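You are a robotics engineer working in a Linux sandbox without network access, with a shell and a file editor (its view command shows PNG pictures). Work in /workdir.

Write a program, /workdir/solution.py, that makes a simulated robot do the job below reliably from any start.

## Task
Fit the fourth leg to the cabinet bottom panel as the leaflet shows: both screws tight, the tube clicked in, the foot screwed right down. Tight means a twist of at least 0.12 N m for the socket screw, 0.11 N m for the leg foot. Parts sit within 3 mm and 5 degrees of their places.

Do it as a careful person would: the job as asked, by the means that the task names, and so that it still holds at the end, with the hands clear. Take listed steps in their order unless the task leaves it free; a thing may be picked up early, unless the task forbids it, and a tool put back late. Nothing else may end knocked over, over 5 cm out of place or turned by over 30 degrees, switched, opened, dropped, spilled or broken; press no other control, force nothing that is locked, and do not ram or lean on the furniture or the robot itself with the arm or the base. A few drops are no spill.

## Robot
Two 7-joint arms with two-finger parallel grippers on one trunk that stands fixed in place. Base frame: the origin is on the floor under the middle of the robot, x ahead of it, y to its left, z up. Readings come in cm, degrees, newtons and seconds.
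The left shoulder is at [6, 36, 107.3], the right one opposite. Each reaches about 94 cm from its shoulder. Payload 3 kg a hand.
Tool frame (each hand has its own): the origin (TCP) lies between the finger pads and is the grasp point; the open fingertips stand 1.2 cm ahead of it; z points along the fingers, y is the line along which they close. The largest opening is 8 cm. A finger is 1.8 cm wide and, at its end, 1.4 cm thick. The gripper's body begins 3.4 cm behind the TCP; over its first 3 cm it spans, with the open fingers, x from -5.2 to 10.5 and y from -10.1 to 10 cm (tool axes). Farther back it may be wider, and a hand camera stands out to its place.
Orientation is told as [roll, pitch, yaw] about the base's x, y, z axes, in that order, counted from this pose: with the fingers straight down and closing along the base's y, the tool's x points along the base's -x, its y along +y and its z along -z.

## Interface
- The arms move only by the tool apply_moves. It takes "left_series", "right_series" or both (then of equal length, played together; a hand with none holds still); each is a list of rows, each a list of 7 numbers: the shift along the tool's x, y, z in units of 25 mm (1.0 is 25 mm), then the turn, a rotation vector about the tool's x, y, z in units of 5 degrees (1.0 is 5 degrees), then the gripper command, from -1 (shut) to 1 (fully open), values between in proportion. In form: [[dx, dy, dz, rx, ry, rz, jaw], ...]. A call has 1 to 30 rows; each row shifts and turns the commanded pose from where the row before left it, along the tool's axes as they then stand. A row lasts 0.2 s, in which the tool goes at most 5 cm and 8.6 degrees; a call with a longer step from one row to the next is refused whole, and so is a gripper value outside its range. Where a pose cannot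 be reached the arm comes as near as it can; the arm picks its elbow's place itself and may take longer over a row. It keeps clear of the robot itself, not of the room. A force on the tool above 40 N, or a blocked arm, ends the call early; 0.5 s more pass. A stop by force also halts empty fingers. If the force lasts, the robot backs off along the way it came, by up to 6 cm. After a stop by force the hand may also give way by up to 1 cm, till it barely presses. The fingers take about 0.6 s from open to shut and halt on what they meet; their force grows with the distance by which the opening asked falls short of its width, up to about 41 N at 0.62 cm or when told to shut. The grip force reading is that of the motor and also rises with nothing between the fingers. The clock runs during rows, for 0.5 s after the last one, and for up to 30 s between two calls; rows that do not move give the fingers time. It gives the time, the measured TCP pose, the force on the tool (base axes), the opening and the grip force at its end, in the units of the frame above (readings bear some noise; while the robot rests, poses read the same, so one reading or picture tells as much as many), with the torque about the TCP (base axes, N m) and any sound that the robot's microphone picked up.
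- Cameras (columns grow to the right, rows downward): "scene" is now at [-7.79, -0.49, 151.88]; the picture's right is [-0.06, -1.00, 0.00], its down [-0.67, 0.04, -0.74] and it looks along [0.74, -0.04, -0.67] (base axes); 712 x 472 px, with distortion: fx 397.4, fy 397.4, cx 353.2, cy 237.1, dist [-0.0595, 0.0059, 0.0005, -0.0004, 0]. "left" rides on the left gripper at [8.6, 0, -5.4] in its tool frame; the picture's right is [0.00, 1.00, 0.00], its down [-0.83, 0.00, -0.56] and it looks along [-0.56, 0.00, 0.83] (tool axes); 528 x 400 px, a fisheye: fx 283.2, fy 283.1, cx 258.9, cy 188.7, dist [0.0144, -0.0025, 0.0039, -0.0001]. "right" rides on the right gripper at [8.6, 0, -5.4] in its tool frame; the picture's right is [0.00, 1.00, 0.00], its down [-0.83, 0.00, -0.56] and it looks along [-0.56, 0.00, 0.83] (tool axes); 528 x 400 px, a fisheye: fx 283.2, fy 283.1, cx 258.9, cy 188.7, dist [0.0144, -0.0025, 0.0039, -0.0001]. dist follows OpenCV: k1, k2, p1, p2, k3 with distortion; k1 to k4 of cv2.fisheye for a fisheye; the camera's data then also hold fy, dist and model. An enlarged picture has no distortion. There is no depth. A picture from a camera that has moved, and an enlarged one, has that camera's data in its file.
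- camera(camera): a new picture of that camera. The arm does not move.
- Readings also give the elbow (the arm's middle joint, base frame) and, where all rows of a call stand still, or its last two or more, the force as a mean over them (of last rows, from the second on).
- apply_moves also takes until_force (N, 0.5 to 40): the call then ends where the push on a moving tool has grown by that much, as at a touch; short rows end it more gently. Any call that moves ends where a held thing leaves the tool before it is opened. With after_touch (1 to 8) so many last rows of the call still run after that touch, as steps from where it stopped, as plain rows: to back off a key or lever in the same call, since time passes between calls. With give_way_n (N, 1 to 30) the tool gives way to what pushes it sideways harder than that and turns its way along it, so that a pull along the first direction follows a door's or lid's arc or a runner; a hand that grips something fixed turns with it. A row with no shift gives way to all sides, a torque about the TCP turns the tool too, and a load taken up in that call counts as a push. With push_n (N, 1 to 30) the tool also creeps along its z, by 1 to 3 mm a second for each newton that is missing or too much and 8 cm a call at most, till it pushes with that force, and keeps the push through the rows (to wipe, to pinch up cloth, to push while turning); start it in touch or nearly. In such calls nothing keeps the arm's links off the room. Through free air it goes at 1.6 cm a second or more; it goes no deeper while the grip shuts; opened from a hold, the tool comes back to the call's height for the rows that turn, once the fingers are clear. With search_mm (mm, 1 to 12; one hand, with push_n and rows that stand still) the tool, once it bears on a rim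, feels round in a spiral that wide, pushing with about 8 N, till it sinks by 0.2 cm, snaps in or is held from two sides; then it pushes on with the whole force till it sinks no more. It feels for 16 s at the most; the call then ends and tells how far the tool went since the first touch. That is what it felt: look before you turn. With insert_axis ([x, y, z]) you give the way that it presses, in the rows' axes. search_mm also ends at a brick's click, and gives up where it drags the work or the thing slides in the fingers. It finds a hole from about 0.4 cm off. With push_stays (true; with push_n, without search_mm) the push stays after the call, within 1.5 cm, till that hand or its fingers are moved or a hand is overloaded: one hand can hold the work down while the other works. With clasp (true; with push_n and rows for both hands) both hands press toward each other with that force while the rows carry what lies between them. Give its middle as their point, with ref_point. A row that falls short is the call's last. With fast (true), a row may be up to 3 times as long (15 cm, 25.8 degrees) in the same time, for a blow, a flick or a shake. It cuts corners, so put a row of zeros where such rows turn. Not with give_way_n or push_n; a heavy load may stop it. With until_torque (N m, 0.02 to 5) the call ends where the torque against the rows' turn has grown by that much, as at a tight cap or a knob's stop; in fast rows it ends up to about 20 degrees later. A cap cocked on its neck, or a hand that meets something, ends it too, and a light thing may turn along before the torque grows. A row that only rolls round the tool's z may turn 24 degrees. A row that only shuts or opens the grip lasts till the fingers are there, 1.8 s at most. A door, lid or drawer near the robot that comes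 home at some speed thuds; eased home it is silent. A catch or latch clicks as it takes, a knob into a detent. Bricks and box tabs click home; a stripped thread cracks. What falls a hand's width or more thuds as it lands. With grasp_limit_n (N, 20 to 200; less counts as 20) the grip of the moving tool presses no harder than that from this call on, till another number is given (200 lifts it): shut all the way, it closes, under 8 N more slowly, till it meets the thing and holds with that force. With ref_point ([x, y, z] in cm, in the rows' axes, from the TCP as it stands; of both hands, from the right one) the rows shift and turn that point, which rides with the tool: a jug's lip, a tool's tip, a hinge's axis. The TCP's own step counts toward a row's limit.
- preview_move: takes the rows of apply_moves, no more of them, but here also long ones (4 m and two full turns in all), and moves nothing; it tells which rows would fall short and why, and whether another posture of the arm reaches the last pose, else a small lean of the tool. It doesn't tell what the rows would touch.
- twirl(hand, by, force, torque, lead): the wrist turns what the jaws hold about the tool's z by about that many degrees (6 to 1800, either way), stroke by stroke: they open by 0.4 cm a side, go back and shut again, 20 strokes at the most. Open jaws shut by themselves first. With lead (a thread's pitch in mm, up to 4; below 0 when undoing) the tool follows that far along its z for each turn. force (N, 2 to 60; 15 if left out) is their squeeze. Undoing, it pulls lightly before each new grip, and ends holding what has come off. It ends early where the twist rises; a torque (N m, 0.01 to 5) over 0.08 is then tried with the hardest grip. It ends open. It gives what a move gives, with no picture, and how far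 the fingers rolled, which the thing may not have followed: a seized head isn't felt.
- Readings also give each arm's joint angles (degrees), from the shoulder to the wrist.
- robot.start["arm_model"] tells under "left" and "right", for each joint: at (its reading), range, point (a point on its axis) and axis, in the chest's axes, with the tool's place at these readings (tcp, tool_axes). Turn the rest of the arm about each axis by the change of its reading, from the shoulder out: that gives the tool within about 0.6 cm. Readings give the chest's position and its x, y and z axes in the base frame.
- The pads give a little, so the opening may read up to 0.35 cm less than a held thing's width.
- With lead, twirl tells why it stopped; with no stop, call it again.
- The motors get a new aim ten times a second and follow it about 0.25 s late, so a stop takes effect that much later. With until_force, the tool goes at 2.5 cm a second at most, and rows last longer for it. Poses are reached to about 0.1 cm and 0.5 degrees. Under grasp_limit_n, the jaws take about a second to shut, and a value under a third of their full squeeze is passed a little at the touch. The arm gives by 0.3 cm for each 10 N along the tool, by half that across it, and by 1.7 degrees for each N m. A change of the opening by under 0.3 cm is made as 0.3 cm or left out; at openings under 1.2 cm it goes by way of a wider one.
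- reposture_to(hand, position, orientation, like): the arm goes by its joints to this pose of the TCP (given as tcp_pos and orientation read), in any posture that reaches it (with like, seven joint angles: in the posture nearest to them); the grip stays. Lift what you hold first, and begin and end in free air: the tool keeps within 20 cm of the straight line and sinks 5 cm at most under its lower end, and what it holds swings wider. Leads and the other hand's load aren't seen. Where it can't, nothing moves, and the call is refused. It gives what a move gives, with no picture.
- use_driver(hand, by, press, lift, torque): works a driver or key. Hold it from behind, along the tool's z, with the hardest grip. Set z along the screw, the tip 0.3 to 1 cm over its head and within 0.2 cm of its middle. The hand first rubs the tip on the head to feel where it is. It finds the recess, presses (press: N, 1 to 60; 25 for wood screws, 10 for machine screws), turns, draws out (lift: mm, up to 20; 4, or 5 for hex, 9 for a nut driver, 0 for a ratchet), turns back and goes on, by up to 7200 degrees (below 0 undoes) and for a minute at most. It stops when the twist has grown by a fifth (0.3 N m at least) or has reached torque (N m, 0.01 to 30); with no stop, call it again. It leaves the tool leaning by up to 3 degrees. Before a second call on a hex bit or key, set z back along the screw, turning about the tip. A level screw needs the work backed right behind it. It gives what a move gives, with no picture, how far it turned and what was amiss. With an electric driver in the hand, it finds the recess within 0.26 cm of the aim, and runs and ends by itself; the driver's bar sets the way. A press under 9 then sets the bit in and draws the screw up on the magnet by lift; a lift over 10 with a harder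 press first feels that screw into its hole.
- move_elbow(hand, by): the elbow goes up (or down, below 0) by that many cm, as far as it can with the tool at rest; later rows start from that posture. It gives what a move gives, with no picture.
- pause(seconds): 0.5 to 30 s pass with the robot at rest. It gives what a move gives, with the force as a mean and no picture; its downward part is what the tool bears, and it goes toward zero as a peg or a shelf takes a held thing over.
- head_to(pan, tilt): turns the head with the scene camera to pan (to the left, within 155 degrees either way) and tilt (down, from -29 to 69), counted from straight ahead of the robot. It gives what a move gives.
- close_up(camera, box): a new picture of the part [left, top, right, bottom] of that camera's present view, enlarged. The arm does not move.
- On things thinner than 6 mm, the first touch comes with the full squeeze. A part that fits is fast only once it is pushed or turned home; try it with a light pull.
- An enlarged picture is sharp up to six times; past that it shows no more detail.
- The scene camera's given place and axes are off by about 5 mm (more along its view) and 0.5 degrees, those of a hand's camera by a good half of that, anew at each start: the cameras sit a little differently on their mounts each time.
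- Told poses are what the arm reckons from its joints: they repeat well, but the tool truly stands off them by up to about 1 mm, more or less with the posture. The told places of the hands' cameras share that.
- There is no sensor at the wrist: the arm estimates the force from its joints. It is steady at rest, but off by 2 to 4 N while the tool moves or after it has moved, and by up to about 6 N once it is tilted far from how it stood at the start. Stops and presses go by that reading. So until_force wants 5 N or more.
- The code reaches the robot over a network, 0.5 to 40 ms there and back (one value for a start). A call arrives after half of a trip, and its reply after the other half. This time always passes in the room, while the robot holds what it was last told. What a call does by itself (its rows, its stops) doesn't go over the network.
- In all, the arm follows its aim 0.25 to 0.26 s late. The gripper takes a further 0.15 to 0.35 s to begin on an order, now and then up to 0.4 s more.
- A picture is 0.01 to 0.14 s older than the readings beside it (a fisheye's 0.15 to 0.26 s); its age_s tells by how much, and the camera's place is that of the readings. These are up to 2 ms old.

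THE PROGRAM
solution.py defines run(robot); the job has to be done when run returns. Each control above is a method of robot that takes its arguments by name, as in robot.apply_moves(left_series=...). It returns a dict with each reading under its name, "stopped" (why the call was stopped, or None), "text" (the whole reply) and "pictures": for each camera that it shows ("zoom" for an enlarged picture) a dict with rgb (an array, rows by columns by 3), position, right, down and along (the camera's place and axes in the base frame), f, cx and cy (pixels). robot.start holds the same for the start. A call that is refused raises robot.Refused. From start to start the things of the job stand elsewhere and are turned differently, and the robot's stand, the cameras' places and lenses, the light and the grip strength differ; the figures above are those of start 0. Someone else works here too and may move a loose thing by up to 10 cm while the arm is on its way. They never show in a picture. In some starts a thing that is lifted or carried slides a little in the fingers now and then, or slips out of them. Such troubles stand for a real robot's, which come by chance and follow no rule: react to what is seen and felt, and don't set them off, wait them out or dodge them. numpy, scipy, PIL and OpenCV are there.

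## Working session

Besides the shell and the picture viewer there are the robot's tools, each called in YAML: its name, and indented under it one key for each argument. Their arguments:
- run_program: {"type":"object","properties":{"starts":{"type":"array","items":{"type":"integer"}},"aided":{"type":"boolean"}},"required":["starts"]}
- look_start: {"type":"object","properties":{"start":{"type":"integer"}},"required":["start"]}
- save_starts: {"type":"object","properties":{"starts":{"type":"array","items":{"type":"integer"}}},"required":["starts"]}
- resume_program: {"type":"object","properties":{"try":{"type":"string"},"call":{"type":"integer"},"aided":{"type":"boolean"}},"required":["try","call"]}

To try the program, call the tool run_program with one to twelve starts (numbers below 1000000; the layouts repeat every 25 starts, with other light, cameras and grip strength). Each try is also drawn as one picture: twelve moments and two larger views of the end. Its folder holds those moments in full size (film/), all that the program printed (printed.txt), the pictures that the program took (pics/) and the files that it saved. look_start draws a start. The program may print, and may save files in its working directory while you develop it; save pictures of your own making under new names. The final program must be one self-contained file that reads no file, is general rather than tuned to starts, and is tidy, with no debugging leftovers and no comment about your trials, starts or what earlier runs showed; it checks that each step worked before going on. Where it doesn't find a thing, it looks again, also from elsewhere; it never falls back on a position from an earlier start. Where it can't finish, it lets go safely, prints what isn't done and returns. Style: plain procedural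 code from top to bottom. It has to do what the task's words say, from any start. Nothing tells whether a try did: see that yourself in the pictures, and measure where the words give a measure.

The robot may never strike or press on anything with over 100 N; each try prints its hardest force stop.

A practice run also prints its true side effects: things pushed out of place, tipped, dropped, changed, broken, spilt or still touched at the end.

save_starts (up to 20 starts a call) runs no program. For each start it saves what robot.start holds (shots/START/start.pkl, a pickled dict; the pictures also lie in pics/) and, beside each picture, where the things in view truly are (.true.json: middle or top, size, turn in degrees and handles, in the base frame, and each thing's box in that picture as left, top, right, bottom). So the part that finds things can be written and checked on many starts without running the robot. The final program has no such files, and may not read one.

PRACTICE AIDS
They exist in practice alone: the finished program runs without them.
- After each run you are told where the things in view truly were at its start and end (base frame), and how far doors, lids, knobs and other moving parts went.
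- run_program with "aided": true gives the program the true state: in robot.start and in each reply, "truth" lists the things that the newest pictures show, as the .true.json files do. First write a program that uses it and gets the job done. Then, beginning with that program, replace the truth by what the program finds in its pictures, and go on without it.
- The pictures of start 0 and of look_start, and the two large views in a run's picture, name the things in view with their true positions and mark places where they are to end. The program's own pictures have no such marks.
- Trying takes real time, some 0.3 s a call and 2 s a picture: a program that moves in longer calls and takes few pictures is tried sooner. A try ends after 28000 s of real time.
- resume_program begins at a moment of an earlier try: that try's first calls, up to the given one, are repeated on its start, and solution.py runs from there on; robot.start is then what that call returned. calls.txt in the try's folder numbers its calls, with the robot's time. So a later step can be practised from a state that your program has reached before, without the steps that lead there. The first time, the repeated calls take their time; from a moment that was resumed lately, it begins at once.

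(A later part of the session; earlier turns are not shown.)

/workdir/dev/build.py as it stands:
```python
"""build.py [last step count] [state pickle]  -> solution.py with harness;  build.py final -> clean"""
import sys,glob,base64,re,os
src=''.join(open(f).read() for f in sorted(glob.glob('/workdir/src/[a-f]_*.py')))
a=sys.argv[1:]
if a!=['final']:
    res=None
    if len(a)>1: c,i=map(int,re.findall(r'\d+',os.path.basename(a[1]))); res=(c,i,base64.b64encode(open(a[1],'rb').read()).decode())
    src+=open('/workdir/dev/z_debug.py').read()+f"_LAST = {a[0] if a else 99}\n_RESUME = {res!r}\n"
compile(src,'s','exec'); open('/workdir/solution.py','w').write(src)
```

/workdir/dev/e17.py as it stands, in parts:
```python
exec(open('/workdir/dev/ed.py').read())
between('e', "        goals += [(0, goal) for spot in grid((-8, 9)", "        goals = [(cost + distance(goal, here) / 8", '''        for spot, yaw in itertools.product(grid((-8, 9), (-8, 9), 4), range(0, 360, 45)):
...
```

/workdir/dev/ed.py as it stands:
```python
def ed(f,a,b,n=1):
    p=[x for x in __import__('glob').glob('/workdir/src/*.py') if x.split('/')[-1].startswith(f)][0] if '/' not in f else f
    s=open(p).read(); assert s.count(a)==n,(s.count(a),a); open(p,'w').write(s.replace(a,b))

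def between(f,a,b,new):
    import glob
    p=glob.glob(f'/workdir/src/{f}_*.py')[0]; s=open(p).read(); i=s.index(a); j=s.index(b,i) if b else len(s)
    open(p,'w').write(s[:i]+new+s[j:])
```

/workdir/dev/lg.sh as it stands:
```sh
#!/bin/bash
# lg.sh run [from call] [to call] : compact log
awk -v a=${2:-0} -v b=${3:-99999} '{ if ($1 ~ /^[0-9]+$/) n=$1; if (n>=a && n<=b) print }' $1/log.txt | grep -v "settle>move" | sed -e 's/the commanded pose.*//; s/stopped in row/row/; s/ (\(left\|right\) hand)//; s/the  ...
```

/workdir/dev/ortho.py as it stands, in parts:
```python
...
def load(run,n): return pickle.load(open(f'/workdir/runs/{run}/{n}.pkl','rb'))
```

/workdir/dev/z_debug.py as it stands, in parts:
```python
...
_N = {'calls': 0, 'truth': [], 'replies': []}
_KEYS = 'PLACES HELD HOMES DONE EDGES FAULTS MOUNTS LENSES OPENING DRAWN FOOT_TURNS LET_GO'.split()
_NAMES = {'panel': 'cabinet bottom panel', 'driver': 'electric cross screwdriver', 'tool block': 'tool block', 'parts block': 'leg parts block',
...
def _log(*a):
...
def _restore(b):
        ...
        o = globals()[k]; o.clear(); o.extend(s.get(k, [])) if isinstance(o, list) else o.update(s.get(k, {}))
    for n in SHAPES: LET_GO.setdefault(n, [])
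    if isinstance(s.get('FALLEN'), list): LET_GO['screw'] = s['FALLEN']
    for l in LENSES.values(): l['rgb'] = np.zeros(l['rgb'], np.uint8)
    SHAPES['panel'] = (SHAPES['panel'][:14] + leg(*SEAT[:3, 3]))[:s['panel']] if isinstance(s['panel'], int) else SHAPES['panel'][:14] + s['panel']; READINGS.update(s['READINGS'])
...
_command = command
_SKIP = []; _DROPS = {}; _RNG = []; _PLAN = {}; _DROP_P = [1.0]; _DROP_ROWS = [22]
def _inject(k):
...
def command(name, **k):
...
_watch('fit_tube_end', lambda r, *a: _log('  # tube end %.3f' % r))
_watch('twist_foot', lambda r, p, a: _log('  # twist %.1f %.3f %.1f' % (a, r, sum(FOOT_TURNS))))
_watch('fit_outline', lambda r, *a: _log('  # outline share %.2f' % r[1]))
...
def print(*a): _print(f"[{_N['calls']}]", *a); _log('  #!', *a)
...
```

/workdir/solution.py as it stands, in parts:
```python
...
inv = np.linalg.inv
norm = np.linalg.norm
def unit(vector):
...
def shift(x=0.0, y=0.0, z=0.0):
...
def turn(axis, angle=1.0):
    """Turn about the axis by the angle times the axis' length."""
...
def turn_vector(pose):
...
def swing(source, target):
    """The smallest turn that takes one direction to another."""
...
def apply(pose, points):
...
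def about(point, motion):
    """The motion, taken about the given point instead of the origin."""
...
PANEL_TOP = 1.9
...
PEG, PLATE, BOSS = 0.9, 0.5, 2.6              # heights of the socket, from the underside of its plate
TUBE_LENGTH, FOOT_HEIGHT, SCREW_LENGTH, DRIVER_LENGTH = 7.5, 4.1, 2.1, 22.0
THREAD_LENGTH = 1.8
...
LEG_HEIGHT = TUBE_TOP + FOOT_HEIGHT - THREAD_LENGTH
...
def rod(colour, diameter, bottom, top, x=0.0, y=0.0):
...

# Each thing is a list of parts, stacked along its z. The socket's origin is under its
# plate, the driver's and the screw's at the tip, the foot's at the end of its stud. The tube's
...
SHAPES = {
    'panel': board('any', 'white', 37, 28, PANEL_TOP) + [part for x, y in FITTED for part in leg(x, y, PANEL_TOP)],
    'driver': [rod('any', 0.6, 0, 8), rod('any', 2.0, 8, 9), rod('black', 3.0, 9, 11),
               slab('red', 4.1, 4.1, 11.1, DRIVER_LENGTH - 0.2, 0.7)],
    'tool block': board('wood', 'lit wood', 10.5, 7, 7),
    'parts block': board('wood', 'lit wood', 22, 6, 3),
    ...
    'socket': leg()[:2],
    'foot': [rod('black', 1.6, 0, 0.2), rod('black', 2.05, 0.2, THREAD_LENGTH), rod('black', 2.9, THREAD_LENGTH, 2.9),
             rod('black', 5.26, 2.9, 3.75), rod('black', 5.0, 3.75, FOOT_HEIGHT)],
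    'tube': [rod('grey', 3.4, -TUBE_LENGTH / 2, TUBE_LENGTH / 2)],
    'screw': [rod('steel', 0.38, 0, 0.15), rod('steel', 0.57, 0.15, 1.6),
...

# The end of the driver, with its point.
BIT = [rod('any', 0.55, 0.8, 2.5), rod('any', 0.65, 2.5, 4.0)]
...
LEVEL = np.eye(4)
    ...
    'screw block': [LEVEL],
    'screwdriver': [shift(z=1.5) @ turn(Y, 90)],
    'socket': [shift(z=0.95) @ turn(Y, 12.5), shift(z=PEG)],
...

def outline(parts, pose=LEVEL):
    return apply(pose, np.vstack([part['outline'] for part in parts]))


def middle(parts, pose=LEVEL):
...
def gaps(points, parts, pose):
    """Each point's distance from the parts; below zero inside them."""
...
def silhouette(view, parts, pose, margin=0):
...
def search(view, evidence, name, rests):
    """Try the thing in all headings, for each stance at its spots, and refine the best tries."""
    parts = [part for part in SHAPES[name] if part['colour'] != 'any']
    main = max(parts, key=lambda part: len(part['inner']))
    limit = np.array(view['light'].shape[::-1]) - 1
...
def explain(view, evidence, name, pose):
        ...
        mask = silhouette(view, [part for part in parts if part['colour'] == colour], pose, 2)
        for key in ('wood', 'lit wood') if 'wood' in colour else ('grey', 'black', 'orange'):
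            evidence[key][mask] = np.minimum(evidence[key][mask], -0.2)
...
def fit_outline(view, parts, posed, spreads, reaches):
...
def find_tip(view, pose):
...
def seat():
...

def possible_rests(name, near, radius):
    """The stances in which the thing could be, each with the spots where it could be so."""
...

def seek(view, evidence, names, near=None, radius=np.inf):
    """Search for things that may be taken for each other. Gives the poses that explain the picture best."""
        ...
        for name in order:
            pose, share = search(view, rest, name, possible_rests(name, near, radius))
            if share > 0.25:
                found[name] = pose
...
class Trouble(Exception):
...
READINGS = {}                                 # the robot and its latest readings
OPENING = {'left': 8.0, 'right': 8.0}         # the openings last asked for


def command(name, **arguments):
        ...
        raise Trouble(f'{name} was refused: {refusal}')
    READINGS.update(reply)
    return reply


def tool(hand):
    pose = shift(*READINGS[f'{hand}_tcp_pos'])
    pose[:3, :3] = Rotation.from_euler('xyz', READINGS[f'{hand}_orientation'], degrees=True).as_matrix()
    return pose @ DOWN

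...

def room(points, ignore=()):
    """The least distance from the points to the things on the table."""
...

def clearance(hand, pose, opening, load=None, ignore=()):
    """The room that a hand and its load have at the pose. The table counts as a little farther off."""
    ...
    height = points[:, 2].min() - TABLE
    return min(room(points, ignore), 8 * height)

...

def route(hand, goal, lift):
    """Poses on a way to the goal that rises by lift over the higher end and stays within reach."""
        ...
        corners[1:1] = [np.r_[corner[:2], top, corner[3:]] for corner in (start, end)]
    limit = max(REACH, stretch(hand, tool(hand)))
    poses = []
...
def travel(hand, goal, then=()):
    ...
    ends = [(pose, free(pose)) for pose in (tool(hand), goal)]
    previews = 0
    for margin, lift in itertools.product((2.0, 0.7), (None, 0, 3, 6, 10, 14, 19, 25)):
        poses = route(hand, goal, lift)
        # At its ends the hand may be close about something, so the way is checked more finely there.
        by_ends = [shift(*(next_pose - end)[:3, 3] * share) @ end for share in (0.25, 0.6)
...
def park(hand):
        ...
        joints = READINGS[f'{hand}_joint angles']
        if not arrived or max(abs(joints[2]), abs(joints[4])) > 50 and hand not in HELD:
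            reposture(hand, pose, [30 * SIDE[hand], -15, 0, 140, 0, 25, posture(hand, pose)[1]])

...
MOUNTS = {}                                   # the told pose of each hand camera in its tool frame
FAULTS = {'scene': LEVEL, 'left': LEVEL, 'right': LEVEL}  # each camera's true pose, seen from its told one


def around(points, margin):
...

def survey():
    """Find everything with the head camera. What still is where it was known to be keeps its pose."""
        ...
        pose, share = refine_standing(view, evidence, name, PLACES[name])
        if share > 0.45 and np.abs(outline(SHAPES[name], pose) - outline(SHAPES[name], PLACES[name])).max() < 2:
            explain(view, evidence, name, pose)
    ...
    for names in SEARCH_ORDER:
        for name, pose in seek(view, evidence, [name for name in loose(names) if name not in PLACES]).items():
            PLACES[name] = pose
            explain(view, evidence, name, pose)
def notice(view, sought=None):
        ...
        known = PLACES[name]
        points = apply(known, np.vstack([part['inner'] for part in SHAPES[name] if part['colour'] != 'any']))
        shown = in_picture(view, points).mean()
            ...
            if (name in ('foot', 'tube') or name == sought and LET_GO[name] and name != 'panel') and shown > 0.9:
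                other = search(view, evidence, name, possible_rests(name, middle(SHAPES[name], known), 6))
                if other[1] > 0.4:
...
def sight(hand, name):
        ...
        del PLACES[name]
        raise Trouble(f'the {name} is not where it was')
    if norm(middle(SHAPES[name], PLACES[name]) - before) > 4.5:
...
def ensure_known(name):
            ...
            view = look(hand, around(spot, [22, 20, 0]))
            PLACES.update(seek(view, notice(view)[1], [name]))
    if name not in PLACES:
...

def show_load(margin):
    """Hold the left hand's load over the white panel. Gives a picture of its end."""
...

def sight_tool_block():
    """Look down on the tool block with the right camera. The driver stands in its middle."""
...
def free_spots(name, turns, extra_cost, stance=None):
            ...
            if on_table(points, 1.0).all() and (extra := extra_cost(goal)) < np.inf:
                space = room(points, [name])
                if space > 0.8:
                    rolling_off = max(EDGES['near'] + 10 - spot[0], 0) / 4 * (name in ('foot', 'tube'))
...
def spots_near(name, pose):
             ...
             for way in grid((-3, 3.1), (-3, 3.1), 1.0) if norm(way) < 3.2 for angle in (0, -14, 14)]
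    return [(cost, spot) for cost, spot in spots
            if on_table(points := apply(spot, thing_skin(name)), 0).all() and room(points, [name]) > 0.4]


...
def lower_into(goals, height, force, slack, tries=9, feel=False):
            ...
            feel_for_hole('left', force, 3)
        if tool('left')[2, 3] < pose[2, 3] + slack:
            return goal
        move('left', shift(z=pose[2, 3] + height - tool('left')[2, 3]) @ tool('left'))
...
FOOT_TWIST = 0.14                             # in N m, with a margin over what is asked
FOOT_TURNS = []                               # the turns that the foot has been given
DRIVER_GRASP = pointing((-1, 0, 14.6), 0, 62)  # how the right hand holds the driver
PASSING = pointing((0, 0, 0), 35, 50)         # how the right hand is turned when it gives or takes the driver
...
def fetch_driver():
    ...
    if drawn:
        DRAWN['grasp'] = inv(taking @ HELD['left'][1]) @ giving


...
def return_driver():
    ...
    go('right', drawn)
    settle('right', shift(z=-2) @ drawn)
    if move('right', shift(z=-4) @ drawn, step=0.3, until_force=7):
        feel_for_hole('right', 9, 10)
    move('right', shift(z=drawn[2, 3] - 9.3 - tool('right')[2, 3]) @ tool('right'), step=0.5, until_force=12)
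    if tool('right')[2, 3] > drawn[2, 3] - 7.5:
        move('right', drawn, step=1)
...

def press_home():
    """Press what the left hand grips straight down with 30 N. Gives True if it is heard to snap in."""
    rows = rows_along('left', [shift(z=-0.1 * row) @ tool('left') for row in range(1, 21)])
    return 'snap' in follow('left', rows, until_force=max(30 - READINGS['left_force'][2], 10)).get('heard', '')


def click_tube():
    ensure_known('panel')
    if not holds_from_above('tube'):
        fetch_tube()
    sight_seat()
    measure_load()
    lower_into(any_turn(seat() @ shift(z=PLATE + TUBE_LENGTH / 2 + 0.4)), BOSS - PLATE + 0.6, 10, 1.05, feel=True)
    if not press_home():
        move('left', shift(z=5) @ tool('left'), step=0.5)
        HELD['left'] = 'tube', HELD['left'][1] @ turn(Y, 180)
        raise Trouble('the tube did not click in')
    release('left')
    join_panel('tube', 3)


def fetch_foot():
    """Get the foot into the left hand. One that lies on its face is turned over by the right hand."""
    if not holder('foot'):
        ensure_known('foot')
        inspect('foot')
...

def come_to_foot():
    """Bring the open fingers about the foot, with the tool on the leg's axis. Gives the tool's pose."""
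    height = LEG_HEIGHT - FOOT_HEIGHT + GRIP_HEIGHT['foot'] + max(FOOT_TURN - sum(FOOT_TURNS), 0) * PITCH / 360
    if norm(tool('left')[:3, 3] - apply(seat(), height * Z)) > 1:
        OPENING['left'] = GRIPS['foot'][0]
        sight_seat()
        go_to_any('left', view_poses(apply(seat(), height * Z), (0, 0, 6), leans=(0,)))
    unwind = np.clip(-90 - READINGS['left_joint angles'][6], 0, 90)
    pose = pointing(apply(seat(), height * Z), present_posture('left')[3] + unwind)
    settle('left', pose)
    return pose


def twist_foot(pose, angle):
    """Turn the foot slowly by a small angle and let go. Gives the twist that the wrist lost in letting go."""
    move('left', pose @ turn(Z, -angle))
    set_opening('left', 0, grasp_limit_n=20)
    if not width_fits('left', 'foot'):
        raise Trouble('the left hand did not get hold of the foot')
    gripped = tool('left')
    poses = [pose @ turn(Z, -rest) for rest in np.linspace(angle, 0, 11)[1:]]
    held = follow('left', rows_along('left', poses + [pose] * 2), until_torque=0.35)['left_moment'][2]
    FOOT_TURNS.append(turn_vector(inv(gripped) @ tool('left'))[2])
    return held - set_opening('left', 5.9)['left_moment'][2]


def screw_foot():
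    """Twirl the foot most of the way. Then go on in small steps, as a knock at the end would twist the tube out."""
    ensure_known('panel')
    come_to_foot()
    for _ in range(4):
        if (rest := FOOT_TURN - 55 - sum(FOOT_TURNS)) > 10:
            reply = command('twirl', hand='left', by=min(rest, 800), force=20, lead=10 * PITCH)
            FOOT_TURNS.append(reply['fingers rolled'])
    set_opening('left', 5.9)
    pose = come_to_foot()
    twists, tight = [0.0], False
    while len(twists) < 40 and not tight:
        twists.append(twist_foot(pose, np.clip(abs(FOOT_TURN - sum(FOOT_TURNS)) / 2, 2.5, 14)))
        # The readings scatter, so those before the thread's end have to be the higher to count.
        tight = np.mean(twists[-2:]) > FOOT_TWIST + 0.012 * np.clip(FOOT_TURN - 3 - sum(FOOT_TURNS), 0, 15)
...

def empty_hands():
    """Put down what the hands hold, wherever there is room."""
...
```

```bash
cd /workdir; cp -r src /workdir/dev/src_054; sed -n 130,141p src/b_vision.py; python3 - <<'E'
import pickle,glob,collections
c=collections.Counter()
for r in glob.glob('runs/054_*'):
    try: R=pickle.load(open(r+'/replies.pkl','rb'))
    except Exception: continue
    for x in R:
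        if 'heard' in x[3]: c[repr(x[3]['heard'])]+=1
print(c)
E
W=170 dev/lg.sh runs/054_start173 315 380 | grep -v "outline share\|look close_up" | head -50
```

```text
    total, area = agreement(view, evidence, parts, posed(values * steps))
    return posed(values * steps), total / area


def slid(pose):
    """The poses that a thing takes when it is shifted and turned on a level top."""
    return lambda values: shift(*values[:2]) @ about(pose[:3, 3], turn(Z, values[2])) @ pose


def refine_standing(view, evidence, name, pose):
    extent = np.ptp(outline(SHAPES[name], pose), axis=0)[:2].max()
    step = min(0.8, extent / 8)
Counter({"'click'": 24, "'snap'": 15, "'pop'": 4, "'thud, thud'": 1, "'thud'": 1})
317 t453 take>grip>move L [63.88 -5.23 77.92] [ 0 0 -90] F[0 0 0] w7.37 j[ 18 -19 45 -44]
318 t454 take>grip>set_opening L [63.88 -5.18 77.88] [ 0 0 -90] F[0 1 0] w5.11 j[ 17 -20 46 -44]
319 t456 fetch>take>lift_off L [66.4 -5.22 81.84] [ 0 0 -90] F[0 0 0] w5.11 j[ 18 -18 52 -46]
321 t457 sight_seat>go_to_any>travel L [73.98 0.41 90.89] [ 0 0 -90] F[-1 0 1] w5.11 j[ 18 -16 65 -56]
 # seat [74.03 5.41 75.9 ] -85.33 socket err [0.03 0.01 0.05] tilt 0.0/0 yaw -0.3
325 t461 show_load>go_to_any>travel L [81.72 20.18 81.91] [ 0 0 -90] F[0 0 0] w5.11 j[ 15 -16 59 -72]
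 # load [-0.05 0.03 3.95] [ 0.02 -0. -1. ] foot err [ 0. -0.02 -0.02] tilt 1.1/0 yaw 28.3
329 t464 lower_into>go_over>travel L [74.05 5.37 90.19] [ -1 1 -92] F[-2 -1 -2] w5.11 j[ 18 -16 62 -60]
331 t467 set_foot>lower_into>move L [74.07 5.38 87.34] [ 0 1 -91] F[0 0 3] w5.11 j[ 17 -16 60 -59] |stopped: row 11: TOUCH; 
332 t468 set_foot>set_opening L [74.05 5.4 87.2 ] [ 0 1 -91] F[0 1 1] w6.22 j[ 17 -16 60 -59]
#STEP screw the foot down call 332
334 t521 screw_foot twirl L [73.89 5.43 87.27] [ 0 1 -172] F[0 1 0] w6.53 j[ 28 -26 58 -135] |fingers rolled: 800.0
335 t561 screw_foot twirl L [73.8 5.45 87.26] [ 0 1 146] F[0 0 2] w6.52 j[ 35 -32 60 -174] |fingers rolled: 582.0
336 t562 screw_foot>set_opening L [73.8 5.45 87.26] [ 0 1 146] F[0 0 2] w5.92 j[ 35 -32 60 -174]
338 t564 sight_seat>go_to_any>travel L [69.04 5.34 86.94] [ 0 0 -180] F[-1 0 0] w7.42 j[ 31 -27 54 -139]
 # seat [74.01 5.39 75.9 ] -85.31 socket err [ 0.01 -0.01 0.05] tilt 0.0/0 yaw -0.3
342 t566 come_to_foot>go_to_any>travel L [74.03 5.43 92. ] [ 0 0 -180] F[0 0 0] w7.42 j[ 31 -25 65 -144]
344 t569 screw_foot>twist_foot>move L [74.06 5.34 86.09] [ 0 0 -112] F[-1 2 0] w7.42 j[ 18 -17 57 -80]
345 t571 screw_foot>twist_foot>set_opening L [74.06 5.34 86.09] [ 0 0 -112] F[-1 2 0] w5.1 j[ 18 -17 57 -80]
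346 t574 screw_foot>twist_foot L [74.08 5.37 86.08] [ 0 0 -126] F[1 1 3] w5.1 j[ 21 -19 58 -93]
347 t575 screw_foot>twist_foot>set_opening L [74.04 5.39 85.97] [ 0 0 -126] F[0 1 2] w5.9 j[ 21 -19 58 -93]
 # twist 14.0 0.220 1396.0
348 t576 screw_foot>twist_foot>move L [74.02 5.44 86.15] [ 0 0 -112] F[-2 0 0] w5.9 j[ 18 -17 57 -79]
349 t578 screw_foot>twist_foot>set_opening L [74. 5.42 86.08] [ 0 0 -112] F[-2 0 0] w5.14 j[ 18 -17 57 -79]
350 t581 screw_foot>twist_foot L [74.05 5.41 86.06] [ 0 0 -126] F[-1 2 1] w5.14 j[ 20 -19 58 -93]
351 t582 screw_foot>twist_foot>set_opening L [74.05 5.41 86.06] [ 0 0 -126] F[-1 1 1] w5.93 j[ 20 -19 58 -93]
 # twist 14.0 0.010 1410.3
352 t583 screw_foot>twist_foot>move L [73.98 5.35 86.08] [ 0 0 -113] F[0 1 0] w5.93 j[ 18 -17 57 -80]
353 t585 screw_foot>twist_foot>set_opening L [73.97 5.35 86.07] [ 0 0 -113] F[0 1 1] w5.14 j[ 18 -17 57 -80]
354 t588 screw_foot>twist_foot L [73.99 5.39 86.07] [ 0 0 -126] F[ 0 -1 0] w5.14 j[ 20 -19 57 -93]
355 t589 screw_foot>twist_foot>set_opening L [73.99 5.39 86.07] [ 0 0 -126] F[ 0 -1 1] w5.94 j[ 20 -19 57 -93]
 # twist 13.3 0.000 1423.7
356 t590 screw_foot>twist_foot>move L [74.04 5.41 86.05] [ 0 0 -120] F[0 0 1] w5.94 j[ 19 -18 57 -87]
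357 t592 screw_foot>twist_foot>set_opening L [74.03 5.4 86.04] [ 0 0 -120] F[0 0 1] w5.11 j[ 19 -18 57 -87]
358 t595 screw_foot>twist_foot L [74.03 5.38 86.03] [ 0 0 -126] F[0 0 0] w5.11 j[ 20 -19 57 -93]
359 t596 screw_foot>twist_foot>set_opening L [74.03 5.38 86.04] [ 0 0 -126] F[0 0 0] w5.92 j[ 20 -19 57 -93]
 # twist 6.6 -0.010 1430.1
360 t597 screw_foot>twist_foot>move L [74.03 5.39 86.03] [ 0 0 -123] F[0 0 0] w5.92 j[ 20 -18 57 -90]
361 t598 screw_foot>twist_foot>set_opening L [74.02 5.38 86.04] [ 0 0 -123] F[0 0 0] w5.09 j[ 20 -19 58 -89]
362 t601 screw_foot>twist_foot L [74.01 5.41 86.03] [ 0 0 -126] F[1 0 1] w5.09 j[ 20 -19 57 -92]
363 t602 screw_foot>twist_foot>set_opening L [74.01 5.41 86.04] [ 0 0 -126] F[1 0 1] w5.89 j[ 20 -19 57 -92]
 # twist 3.4 -0.010 1433.1
364 t603 screw_foot>twist_foot>move L [74.01 5.42 86.03] [ 0 0 -124] F[1 0 0] w5.89 j[ 20 -19 57 -91]
365 t605 screw_foot>twist_foot>set_opening L [74.01 5.41 86.04] [ 0 0 -123] F[1 0 1] w5.11 j[ 20 -19 57 -90]
366 t608 screw_foot>twist_foot L [74.01 5.4 86.04] [ 0 0 -126] F[1 0 1] w5.11 j[ 21 -19 57 -93]
367 t609 screw_foot>twist_foot>set_opening L [74.01 5.39 86.04] [ 0 0 -126] F[1 0 1] w5.92 j[ 21 -19 57 -93]
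 # twist 2.5 0.000 1436.1
368 t610 screw_foot>twist_foot>move L [74.02 5.41 86.03] [ 0 0 -124] F[2 0 1] w5.92 j[ 20 -19 57 -90]
369 t611 screw_foot>twist_foot>set_opening L [74.02 5.41 86.05] [ 0 0 -124] F[2 0 1] w5.14 j[ 20 -19 57 -90]
370 t614 screw_foot>twist_foot L [74.02 5.4 86.05] [ 0 0 -126] F[1 0 2] w5.14 j[ 21 -19 58 -93]
```

```bash
cd /workdir; cat > /tmp/e1.py <<'E'
exec(open('/workdir/dev/ed.py').read())
# --- shapes
ed('a', '''# Each thing is a list of parts, stacked along its z.''', '''def foot(diameter):
    return [rod('black', 1.6, 0, 0.2), rod('black', 2.05, 0.2, THREAD_LENGTH), rod('black', 2.9, THREAD_LENGTH, 2.9),
            rod('black', diameter, 2.9, 3.75), rod('black', 5.0, 3.75, FOOT_HEIGHT)]


# Each thing is a list of parts, stacked along its z.''')
ed('a', '''    'foot': [rod('black', 1.6, 0, 0.2), rod('black', 2.05, 0.2, THREAD_LENGTH), rod('black', 2.9, THREAD_LENGTH, 2.9),
             rod('black', 5.26, 2.9, 3.75), rod('black', 5.0, 3.75, FOOT_HEIGHT)],
''', '''    'foot': foot(5.16),
''')
ed('a', '''# The end of the driver, with its point.''', '''# From close by, the foot's outline runs over the tips of its ribs.
CLOSE_SHAPES = dict(SHAPES, foot=foot(5.26))

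# The end of the driver, with its point.''')
ed('a', "'screwdriver': [shift(z=1.5) @ turn(Y, 90)],", "'screwdriver': [shift(z=1.45) @ turn(Y, 85.7)],")
ed('a', '''def outline(parts, pose=LEVEL):''', '''def coloured(name):
    return [part for part in SHAPES[name] if part['colour'] != 'any']


def outline(parts, pose=LEVEL):''')
# --- vision
ed('b', "    parts = [part for part in SHAPES[name] if part['colour'] != 'any']\n", "    parts = coloured(name)\n")
ed('b', "('wood', 'lit wood') if 'wood' in colour else ('grey', 'black', 'orange'):", "('any', 'wood', 'lit wood') if 'wood' in colour else ('any', 'grey', 'black', 'orange'):")
ed('b', "def possible_rests(name, near, radius):", "def possible_rests(name, near=None, radius=6.0):")
ed('b', "def seek(view, evidence, names, near=None, radius=np.inf):", "def seek(view, evidence, names, least):")
ed('b', '''possible_rests(name, near, radius))
            if share > 0.25:''', '''possible_rests(name))
            if share > least:''')
# --- motion
ed('c', '''OPENING = {'left': 8.0, 'right': 8.0}         # the openings last asked for
''', '''OPENING = {'left': 8.0, 'right': 8.0}         # the openings last asked for
CATCH = []                                    # what has been heard of the tube: a snap as it goes in, a pop as it comes out
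''')
ed('c', '''    READINGS.update(reply)
    return reply
''', '''    READINGS.update(reply)
    CATCH.extend(sound for sound in reply.get('heard', '').split(', ') if sound in ('snap', 'pop'))
    return reply


def tube_clicked():
    return CATCH[-1:] == ['snap']
''')
between('c', 'def room(points', 'def clearance(', '''def room(points, ignore=(), wary=0.0):
    """The least distance from the points to the things on the table.

    The screwdriver, which rolls at a touch, counts as nearer by wary.
    """
    least = min(3.0, BACK_EDGE - points[:, 0].max())
    for name, pose in PLACES.items():
        if name not in ignore:
            corners, extra = outline(SHAPES[name], pose), wary * (name == 'screwdriver')
            near = np.all((points > corners.min(0) - least - extra) & (points < corners.max(0) + least + extra), axis=1)
            if near.any():
                least = min(least, gaps(points[near], SHAPES[name], pose).min() - extra)
    return least


''')
ed('c', "    return min(room(points, ignore), 8 * height)", "    return min(room(points, ignore, 0.3), 8 * height)")
between('c', 'def route(hand, goal, lift):', "    limit = max(REACH, stretch(hand, tool(hand)))", '''def route(hand, goal, rises):
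    """Poses on a way to the goal that stays within reach. Over its two ends it rises by the given heights."""
    start, end, up = present_posture(hand), posture(hand, goal)[0], np.r_[Z, 0, 0, 0]
    corners = [start, start + rises[0] * up, end + rises[1] * up, end]
''')
ed('c', '''    previews = 0
    for margin, lift in itertools.product((2.0, 0.7), (None, 0, 3, 6, 10, 14, 19, 25)):
        poses = route(hand, goal, lift)
''', '''    # A load is kept as low as may be, in case it falls.
    heights = np.array([end[2, 3] for end, _ in ends])
    sloping = [(lift, lift) for lift in ((0, 2, 4) if load else (0,))]
    level = [heights.max() + lift - heights for lift in (0, 3, 6, 10, 14, 19, 25)]
    previews = 0
    for margin, rises in itertools.product((2.0, 0.7), sloping + level):
        poses = route(hand, goal, rises)
''')
ed('c', '''        if not arrived or max(abs(joints[2]), abs(joints[4])) > 50 and hand not in HELD:
''', '''        crooked = max(abs(joints[2]), abs(joints[4])) > 50 or READINGS[f'{hand}_elbow'][1] * SIDE[hand] < 30
        if not arrived or crooked and hand not in HELD:
''')
# --- looking
ed('d', "        if share > 0.45 and np.abs(outline(SHAPES[name], pose) - outline(SHAPES[name], PLACES[name])).max() < 2:",
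        "        if share > 0.45 and gaps(outline(coloured(name), pose), SHAPES[name], PLACES[name]).max() < 2:")
ed('d', '''        for name, pose in seek(view, evidence, [name for name in loose(names) if name not in PLACES]).items():
''', '''        # What the head camera has twice mistaken is left to the hands' cameras.
        sought = [name for name in loose(names) if name not in PLACES and TROUBLES.count(missing(name)) < 2]
        for name, pose in seek(view, evidence, sought, 0.25).items():
''')
ed('d', '''def survey():''', '''def missing(name):
    return f'the {name} is not where it was'


def survey():''')
ed('d', "        raise Trouble(f'the {name} is not where it was')", "        raise Trouble(missing(name))")
ed('d', "np.vstack([part['inner'] for part in SHAPES[name] if part['colour'] != 'any'])", "np.vstack([part['inner'] for part in coloured(name)])")
ed('d', "possible_rests(name, middle(SHAPES[name], known), 6))", "possible_rests(name, middle(SHAPES[name], known)))")
ed('d', "seek(view, notice(view)[1], [name]))", "seek(view, notice(view)[1], [name], 0.4))")
between('d', 'def show_load(margin):', 'def sight_tool_block():', '''def feel_length():
    """Touch the panel with the driver's tip, which shows if the driver has slid along in the fingers."""
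    above, in_hand = tool('left'), HELD['left'][1]
    height = (above @ in_hand)[2, 3] - seat()[2, 3]
    move('left', shift(z=-height - 2) @ above, step=0.3, until_force=9)
    slide = (tool('left') @ in_hand)[2, 3] - seat()[2, 3]
    if 0.3 < abs(slide) < SLIDE + 0.5:
        HELD['left'] = 'driver', in_hand @ shift(z=-slide)
    move('left', above)


def show_load(margin):
    """Hold the left hand's load over the white panel. Gives a picture of its end."""
    name, in_hand = HELD['left']
    points = outline(SHAPES[name], in_hand)
    tip = np.array([0, 0, points[:, 2].max()])
    slide = SLIDE * (name != 'screw')
    sight_line = tip - MOUNTS['left'][:3, 3]
    options = [(cost + height / 6 + norm(spot) / 8, pose)
               for spot in ((0, 0), (2, -4), (-2, -4), (3, 0), (-3, 0), (2, 4), (-2, 4)) for height in (2 + 0.7 * slide, 6, 9)
               for cost, pose in view_poses(apply(PLACES['panel'], (*spot, PANEL_TOP)),
                                            tip + sight_line * height / sight_line[2], range(0, 360, 30), (0, 15))]
    go_to_any('left', options)
    if name == 'driver':
        feel_length()
    points = points[points[:, 2] > tip[2] - 4.5]
    view = look('left', around(apply(tool('left'), np.vstack([points, points + slide * Z])), margin))
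    view['hidden'] = view['fingers'] | silhouette(view, SHAPES['panel'][2:], PLACES['panel'], 8)
    return view


def measure_load():
    """See how the left hand's load sits in the fingers."""
    view = show_load(2.0 if HELD['left'][0] == 'driver' else 0.9)
    here, (name, in_hand) = tool('left'), HELD['left']

    def posed(slide):
        return lambda values: (here @ shift(*values[:3]) @ about(0.6 * Z, turn([*values[3:5], 0]))
                               @ shift(z=slide) @ in_hand @ turn(Z, values[5]))

    if name == 'driver':
        tip, contrast = find_tip(view, here @ in_hand)
        pivot = apply(here, -6 * Z)
        pose = about(pivot, swing(apply(here, in_hand[:3, 3]) - pivot, tip - pivot)) @ here @ in_hand
        shown = contrast > 0.025
    else:
        spreads = (0.05, 0.06, 0.1, 15, 5, 5) if name == 'screw' else (0.25, 0.06, 0.4, 1, 7, 7)
        fits = [fit_outline(view, CLOSE_SHAPES[name], posed(slide), spreads, (0.8, 0.4, 0.2, 0.1))
                for slide in ([0] if name == 'screw' else np.linspace(0, SLIDE, 4))]
        pose, share = next(fit for fit in fits if fit[1] > max(share for _, share in fits) - 0.06)
        shown = share > 0.35
        if name == 'screw':
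            # Its hole sets a slightly leaning screw straight, so the hand need not make up for all of the lean.
            lean = turn_vector(swing(pose[:3, 2], (here @ in_hand)[:3, 2]))
            pose = about(pose[:3, 3], turn(unit(lean), min(norm(lean) / 2, 2.5))) @ pose
    if not shown:
        raise Trouble(f'the {name} does not show in the fingers as it should')
    HELD['left'] = name, inv(here) @ pose


''')
ed('d', '''FAULTS = {'scene': LEVEL, 'left': LEVEL, 'right': LEVEL}  # each camera's true pose, seen from its told one
''', '''FAULTS = {'scene': LEVEL, 'left': LEVEL, 'right': LEVEL}  # each camera's true pose, seen from its told one
SLIDE = 2.1                                   # how far a load is taken to slide down in the fingers at the most
''')
# --- handling
ed('e', "                space = room(points, [name])\n", "                space = room(points, [name], 1.2)\n")
ed('e', '''    return [(cost, spot) for cost, spot in spots
            if on_table(points := apply(spot, thing_skin(name)), 0).all() and room(points, [name]) > 0.4]
''', '''    skins = [apply(spot, thing_skin(name)) for _, spot in spots]
    return [(cost + 6 * max(0.4 - room(points, [name], 1.2), 0), spot) for (cost, spot), points in zip(spots, skins)
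            if on_table(points, 0).all() and room(points, [name]) > 0.4]
''')
ed('e', "        if tool('left')[2, 3] < pose[2, 3] + slack:\n", "        if tool('left')[2, 3] < pose[2, 3] + slack or feel and tube_clicked():\n")
# --- job
ed('f', '''FOOT_TURNS = []                               # the turns that the foot has been given
''', '''FOOT = dict(turn=0.0, doubt=0.0)              # the turn that the foot has been given, and by how much that may be wrong
''')
ed('f', '''        DRAWN['grasp'] = inv(taking @ HELD['left'][1]) @ giving
''', '''        grasp = inv(taking @ HELD['left'][1]) @ giving
        DRAWN['grasp'] = shift(z=DRIVER_GRASP[2, 3] - grasp[2, 3]) @ grasp
''')
ed('f', "    settle('right', shift(z=-2) @ drawn)\n", "    settle('right', drawn)\n")
ed('f', "drawn[2, 3] - 7.5:", "drawn[2, 3] - 6.5:")
between('f', 'def press_home():', 'def fetch_foot():', '''def press_home():
    """Press straight down with 30 N, which is what the tube's catch needs."""
    rows = rows_along('left', [shift(z=-0.1 * row) @ tool('left') for row in range(1, 21)])
    follow('left', rows, until_force=max(30 - READINGS['left_force'][2], 10))


def click_tube():
    """Press the tube into the socket. If its catch does not take, it was held by the wrong end."""
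    if holder('tube') or not tube_clicked():
        ensure_known('panel')
        if not holds_from_above('tube'):
            fetch_tube()
        sight_seat()
        measure_load()
        lower_into(any_turn(seat() @ shift(z=PLATE + TUBE_LENGTH / 2 + 0.4)), BOSS - PLATE + 0.6, 10, 1.05, 3, feel=True)
        press_home()
        if not tube_clicked():
            move('left', shift(z=5) @ tool('left'), step=0.5)
            HELD['left'] = 'tube', HELD['left'][1] @ turn(Y, 0 if CATCH else 180)
            raise Trouble('the tube did not click in')
        release('left')
    join_panel('tube', 3)


''')
between('f', 'def come_to_foot():', 'def empty_hands():', '''def come_to_foot():
    """Bring the open fingers about the foot, with the tool on the leg's axis. Gives the tool's pose."""
    height = LEG_HEIGHT - FOOT_HEIGHT + GRIP_HEIGHT['foot'] + max(FOOT_TURN - FOOT['turn'], 0) * PITCH / 360
    if norm(tool('left')[:2, 3] - seat()[:2, 3]) > 1:
        OPENING['left'] = GRIPS['foot'][0]
        sight_seat()
        go_to_any('left', view_poses(apply(seat(), height * Z), (0, 0, 6), leans=(0,)))
    unwind = np.clip(-90 - READINGS['left_joint angles'][6], 0, 90)
    pose = pointing(apply(seat(), height * Z), present_posture('left')[3] + unwind)
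    settle('left', pose)
    return pose


def press_on_foot():
    """Press on the foot with the shut fingers, which clicks a loosened tube in again. Gives the turn that its height shows."""
    pose = come_to_foot()
    above = pointing(apply(seat(), (LEG_HEIGHT + 3.5) * Z), present_posture('left')[3])
    set_opening('left', GRIPS['foot'][0])
    move('left', above)
    set_opening('left', 0, grasp_limit_n=20)
    move('left', shift(z=-3) @ above, step=0.15, until_force=8)
    press_home()
    height = tool('left')[2, 3] - FINGERTIP - seat()[2, 3]
    move('left', above, step=1)
    set_opening('left', GRIPS['foot'][0])
    if not tube_clicked():
        raise Trouble('the tube does not click in again')
    return FOOT_TURN - (height - LEG_HEIGHT) * 360 / PITCH


def count_turn(angle):
    """A tube that has come out of its catch turns along with the foot, which spoils the count."""
    FOOT['turn'] += angle
    if not tube_clicked():
        FOOT['doubt'] = HEIGHT_DOUBT
        raise Trouble('the tube has come out of its catch')


def twist_foot(pose, angle):
    """Turn the foot slowly by a small angle and let go. Gives the twist that the wrist lost in letting go."""
    move('left', pose @ turn(Z, -angle))
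    set_opening('left', 0, grasp_limit_n=20)
    if not width_fits('left', 'foot'):
        raise Trouble('the left hand did not get hold of the foot')
    gripped = tool('left')
    poses = [pose @ turn(Z, -rest) for rest in np.linspace(angle, 0, 11)[1:]]
    held = follow('left', rows_along('left', poses + [pose] * 2), until_torque=0.35)['left_moment'][2]
    turned = turn_vector(inv(gripped) @ tool('left'))[2]
    twist = held - set_opening('left', 5.9)['left_moment'][2]
    count_turn(turned)
    return twist


def tighten_foot():
    """Turn the foot on in small steps. Gives True once it resists with the twist asked for, or will not turn at all."""
    pose = come_to_foot()
    twists, turns = [0.0], [FOOT['turn']]
    for _ in range(40):
        ahead = FOOT_TURN - FOOT['turn']
        lost = FOOT['doubt'] or ahead < -8
        twists.append(twist_foot(pose, 14 if lost else np.clip(ahead / 2, 2.5, 14)))
        turns.append(FOOT['turn'])
        # The readings scatter, so away from the thread's known end they have to be the higher to count.
        needed = FOOT_TWIST + 0.012 * (15 if lost else np.clip(FOOT_TURN - 3 - FOOT['turn'], 0, 15))
        if np.mean(twists[-2:]) > needed or len(turns) > 4 and turns[-1] - turns[-5] < 3:
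            return True
    return False


def screw_foot():
    """Twirl the foot most of the way and tighten it gently, as a knock at the end would twist the tube out."""
    ensure_known('panel')
    if TROUBLES or not tube_clicked():
        shown = press_on_foot()
        if FOOT['doubt'] or abs(shown - FOOT['turn']) > HEIGHT_DOUBT:
            FOOT.update(turn=shown, doubt=HEIGHT_DOUBT)
    come_to_foot()
    for _ in range(4):
        if (rest := FOOT_TURN - 55 - FOOT['doubt'] - FOOT['turn']) > 10:
            count_turn(command('twirl', hand='left', by=min(rest, 800), force=20, lead=10 * PITCH)['fingers rolled'])
    set_opening('left', 5.9)
    if not tighten_foot() or press_on_foot() < FOOT_TURN - 2 * HEIGHT_DOUBT:
        raise Trouble('the foot is not screwed right down')


''')
ed('f', '''FOOT = dict(turn''', '''HEIGHT_DOUBT = 100                            # how well the foot's height tells its turn
FINGERTIP = 1.2                               # how far the shut fingertips stand ahead of the tool's origin
FOOT = dict(turn''')
ed('/workdir/dev/z_debug.py', "DRAWN FOOT_TURNS LET_GO", "DRAWN FOOT CATCH LET_GO")
ed('/workdir/dev/z_debug.py', "sum(FOOT_TURNS))))", "FOOT['turn'])))\n_watch('press_on_foot', lambda r: _log('  # shown %.0f count %.0f' % (r, FOOT['turn'])))\n_watch('feel_length', lambda r: _log('  # length', HELD['left'][1][:3, 3]))")
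ed('/workdir/dev/z_debug.py', "    for n in SHAPES: LET_GO.setdefault(n, [])\n", "    for n in SHAPES: LET_GO.setdefault(n, [])\n    if 'FOOT' not in s: FOOT.update(turn=sum(s.get('FOOT_TURNS', [])), doubt=0.0); CATCH.extend(['snap'] * ('tube' in DONE) + _CATCH)\n")
ed('/workdir/dev/z_debug.py', "_SKIP = [];", "_CATCH = []; _SKIP = [];")
E
python3 /tmp/e1.py && python3 dev/build.py 11 runs/054_start173/state_332_10.pkl && echo "_CATCH += ['pop']" >> solution.py; python3 -m pyflakes solution.py 2>/dev/null | head
```

```text
(no output)
```

resume_program:
  try: "054_start173"
  call: 332
  aided: true

```text
start 173: the program ran to its end; ended at 576 s after 66 calls; force stops 0; side effects: none; picture: runs/055_start173/film.png
truly, at the start (base frame, cm): cabinet bottom panel middle [82.0, 18.2, 80.1], turned -85.0 degrees; leg socket middle [69.0, -16.0, 77.8], turned -90.0 degrees; socket screw middle [76.8, -7.4, 77.2], turned 107.0 degrees; socket screw middle [78.3, -12.2, 77.2], turned 107.0 degrees; leg tube middle [78.8, -24.5, 75.7], turned -146.0 degrees; leg foot middle [60.7, -30.3, 76.0], turned -143.0 degrees; leg parts block middle [69.0, -22.0, 75.5], turned -90.0 degrees; cross screwdriver middle [60.1, 28.7, 75.5], turned -95.0 degrees; electric cross screwdriver middle [89.4, -19.0, 89.9], turned -90.0 degrees; way bar (green end pushed in: it drives in; red: o middle [88.9, -19.0, 84.8], slid to 0.5 (shut -0.5, open 0.5); screw block middle [77.5, -9.8, 75.5], turned -73.0 degrees; electric cross screwdriver shaft middle [89.5, -19.0, 79.5], turned to 0.0 degrees (shut 0.0, open 360.0); tool block middle [89.5, -19.0, 77.5], turned -90.0 degrees
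truly, at the end (base frame, cm): cabinet bottom panel middle [82.0, 18.1, 80.1], turned -85.0 degrees; leg socket middle [74.0, 5.4, 76.7], turned -85.0 degrees; socket screw middle [74.3, 2.1, 75.7], turned 153.0 degrees; socket screw middle [73.8, 8.7, 75.7], turned 137.0 degrees; leg tube middle [74.1, 5.4, 80.1], turned -84.0 degrees; leg foot middle [74.1, 5.4, 85.4], turned -163.0 degrees; cross screwdriver middle [60.1, 28.7, 75.5], turned -95.0 degrees
truly, parts that move: way bar (green end pushed in: it drives in; red: o slides from -5 (shut) to 5 (open) mm: 5 at the start, 5 to 5 on the way, 5 at the end; electric cross screwdriver shaft turns from 0 (shut) to 360 (open) degrees: 0 at the start, -7425.6 to 0 on the way, -7425.6 at the end
[340] Trouble: the tube does not click in again
[358] Trouble: the tube does not click in again
[378] Trouble: the tube does not click in again
[396] Trouble: the tube does not click in again
[398] Not done: screw the foot down
```

```bash
cd /workdir; W=170 dev/lg.sh runs/055_start173 330 360 | grep -v "outline share\|look close_up" | head -40; python3 dev/raw.py 054/173 268 290 "leg tube" 2>&1 | cut -c1-200 | tail -24;  python3 dev/raw.py 054/173 329 333 "leg tube,leg foot" 2>&1 | cut -c1-250
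```

```text
334 t470 screw_foot>press_on_foot>set_opening L [74.04 5.39 87.26] [ 0 0 -91] F[0 0 1] w7.42 j[ 18 -16 58 -59]
335 t471 screw_foot>press_on_foot>move L [73.99 5.49 89.56] [ 0 0 -91] F[0 1 0] w7.42 j[ 18 -15 60 -60]
336 t474 screw_foot>press_on_foot>set_opening L [73.96 5.48 89.7 ] [ 0 0 -91] F[0 1 1] w0.0 j[ 18 -15 60 -60]
337 t477 screw_foot>press_on_foot>move L [74.09 5.44 88.72] [ 0 0 -91] F[0 1 2] w0.0 j[ 18 -16 60 -59] |stopped: row 12: TOUCH; 
338 t481 screw_foot>press_on_foot>press_home L [74.14 5.42 88.63] [ 0 0 -91] F[1 1 4] w0.0 j[ 18 -16 59 -59] |stopped: row 20: TOUCH; 
339 t482 screw_foot>press_on_foot>move L [73.84 5.43 89.61] [ 0 0 -91] F[0 2 0] w0.0 j[ 18 -15 60 -60]
340 t484 screw_foot>press_on_foot>set_opening L [73.88 5.43 89.66] [ 0 0 -91] F[0 2 0] w7.42 j[ 18 -15 60 -60]
 #! Trouble: the tube does not click in again
341 t486 recover>move L [73.87 5.48 94.66] [ 0 0 -91] F[0 0 0] w7.42 j[ 19 -14 65 -60]
343 t490 survey>park>travel L [ 40.17 54.99 104.15] [ 0 0 -91] F[-2 1 1] w7.42 j[ -5 -3 56 -118]
346 t495 sight_seat>go_to_any>travel L [74.05 0.37 86.9 ] [ 0 0 -90] F[-2 0 0] w7.42 j[ 19 -18 62 -55]
 # seat [74.05 5.37 75.9 ] -85.31 socket err [ 0.05 -0.03 0.05] tilt 0.0/0 yaw -0.3
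350 t497 come_to_foot>go_to_any>travel L [74.02 5.44 93.14] [ 0 0 -90] F[-2 1 0] w7.42 j[ 22 -17 64 -58]
352 t500 screw_foot>press_on_foot>set_opening L [74.01 5.33 87.17] [ 0 0 -90] F[-1 0 -1] w7.42 j[ 21 -18 58 -57]
353 t501 screw_foot>press_on_foot>move L [74.07 5.35 89.7 ] [ 0 0 -90] F[0 0 0] w7.42 j[ 21 -18 61 -57]
354 t504 screw_foot>press_on_foot>set_opening L [74.07 5.35 89.69] [ 0 0 -90] F[0 0 0] w0.0 j[ 21 -18 61 -57]
355 t507 screw_foot>press_on_foot>move L [74.09 5.36 88.63] [ 0 0 -90] F[-1 1 0] w0.0 j[ 21 -18 60 -57] |stopped: row 12: TOUCH; 
356 t512 screw_foot>press_on_foot>press_home L [74.24 5.31 88.62] [ 0 0 -90] F[-1 1 3] w0.0 j[ 20 -18 60 -57] |stopped: row 20: TOUCH; 
357 t512 screw_foot>press_on_foot>move L [73.9 5.43 89.68] [ 0 0 -90] F[-2 0 0] w0.0 j[ 21 -18 60 -57]
358 t514 screw_foot>press_on_foot>set_opening L [73.89 5.43 89.65] [ 0 0 -90] F[-1 0 0] w7.42 j[ 21 -18 60 -57]
 #! Trouble: the tube does not click in again
359 t516 recover>move L [73.83 5.4 94.55] [ 0 0 -90] F[-1 0 0] w7.42 j[ 22 -17 65 -58]
268 apply_moves {} [76.19, 1.88, 85.7] [-0.7, 1.2, -1.3] [-0.02, -0.05, 0.23] 3.28 |  | None [([76.2, 1.0, 83.9], -79.0, 35)]
270 apply_moves {} [74.01, 0.4, 87.71] [0.5, -0.9, 0.9] [0.24, 0.1, 0.13] 3.28 |  | None [([74.0, 0.8, 85.7], -81.0, 0)]
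271 pause {'seconds': 0.5} [73.97, 0.45, 87.76] [0.8, 0.0, 0.5] [0.16, 0.06, 0.27] 3.28 |  | None [([74.0, 0.8, 85.8], -81.0, 0)]
Traceback (most recent call last):
  File "/workdir/dev/raw.py", line 8, in <module>
    print(n,name,{a:b for a,b in k.items() if 'series' not in a},r[h+'_tcp_pos'],r[h+'_force'],r[h+'_moment'],r[h+'_grip_width'],'|',(r.get('stopped') or '')[:150],'|',r.get('heard'),[(t['centre'],t.g
                                                                 ~^^^^^^^^^^^^^^
KeyError: 'left_tcp_pos'
329 apply_moves {} [74.05, 5.37, 90.19] [-1.5, -0.7, -1.6] [0.29, -0.28, 0.08] 5.11 |  | None [([74.0, 5.4, 80.2], -84.0, 0), ([74.1, 5.4, 88.3], -164.0, 1)]
330 apply_moves {} [74.06, 5.35, 88.7] [0.2, 0.2, 0.5] [0.21, -0.13, 0.17] 5.11 |  | None [([74.0, 5.4, 80.2], -84.0, 0), ([74.1, 5.4, 86.9], -164.0, 1)]
331 apply_moves {'until_force': 6} [74.07, 5.38, 87.34] [-0.5, 0.2, 3.1] [0.03, -0.21, 0.15] 5.11 | stopped in row 11 (left hand): the force on the tool changed by as much as was asked; the commanded pose now lies on the row's line, as far along as t
332 apply_moves {} [74.05, 5.4, 87.2] [0.5, 1.1, 1.2] [0.09, -0.15, 0.21] 6.22 |  | None [([74.0, 5.5, 80.3], -84.0, 0), ([74.0, 5.5, 85.5], -163.0, 0)]
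333 apply_moves {} [74.01, 5.42, 87.21] [-0.4, 0.4, 0.6] [0.04, -0.28, 0.04] 6.22 |  | None [([74.0, 5.5, 80.3], -84.0, 0), ([74.0, 5.5, 85.5], -163.0, 0)]
```

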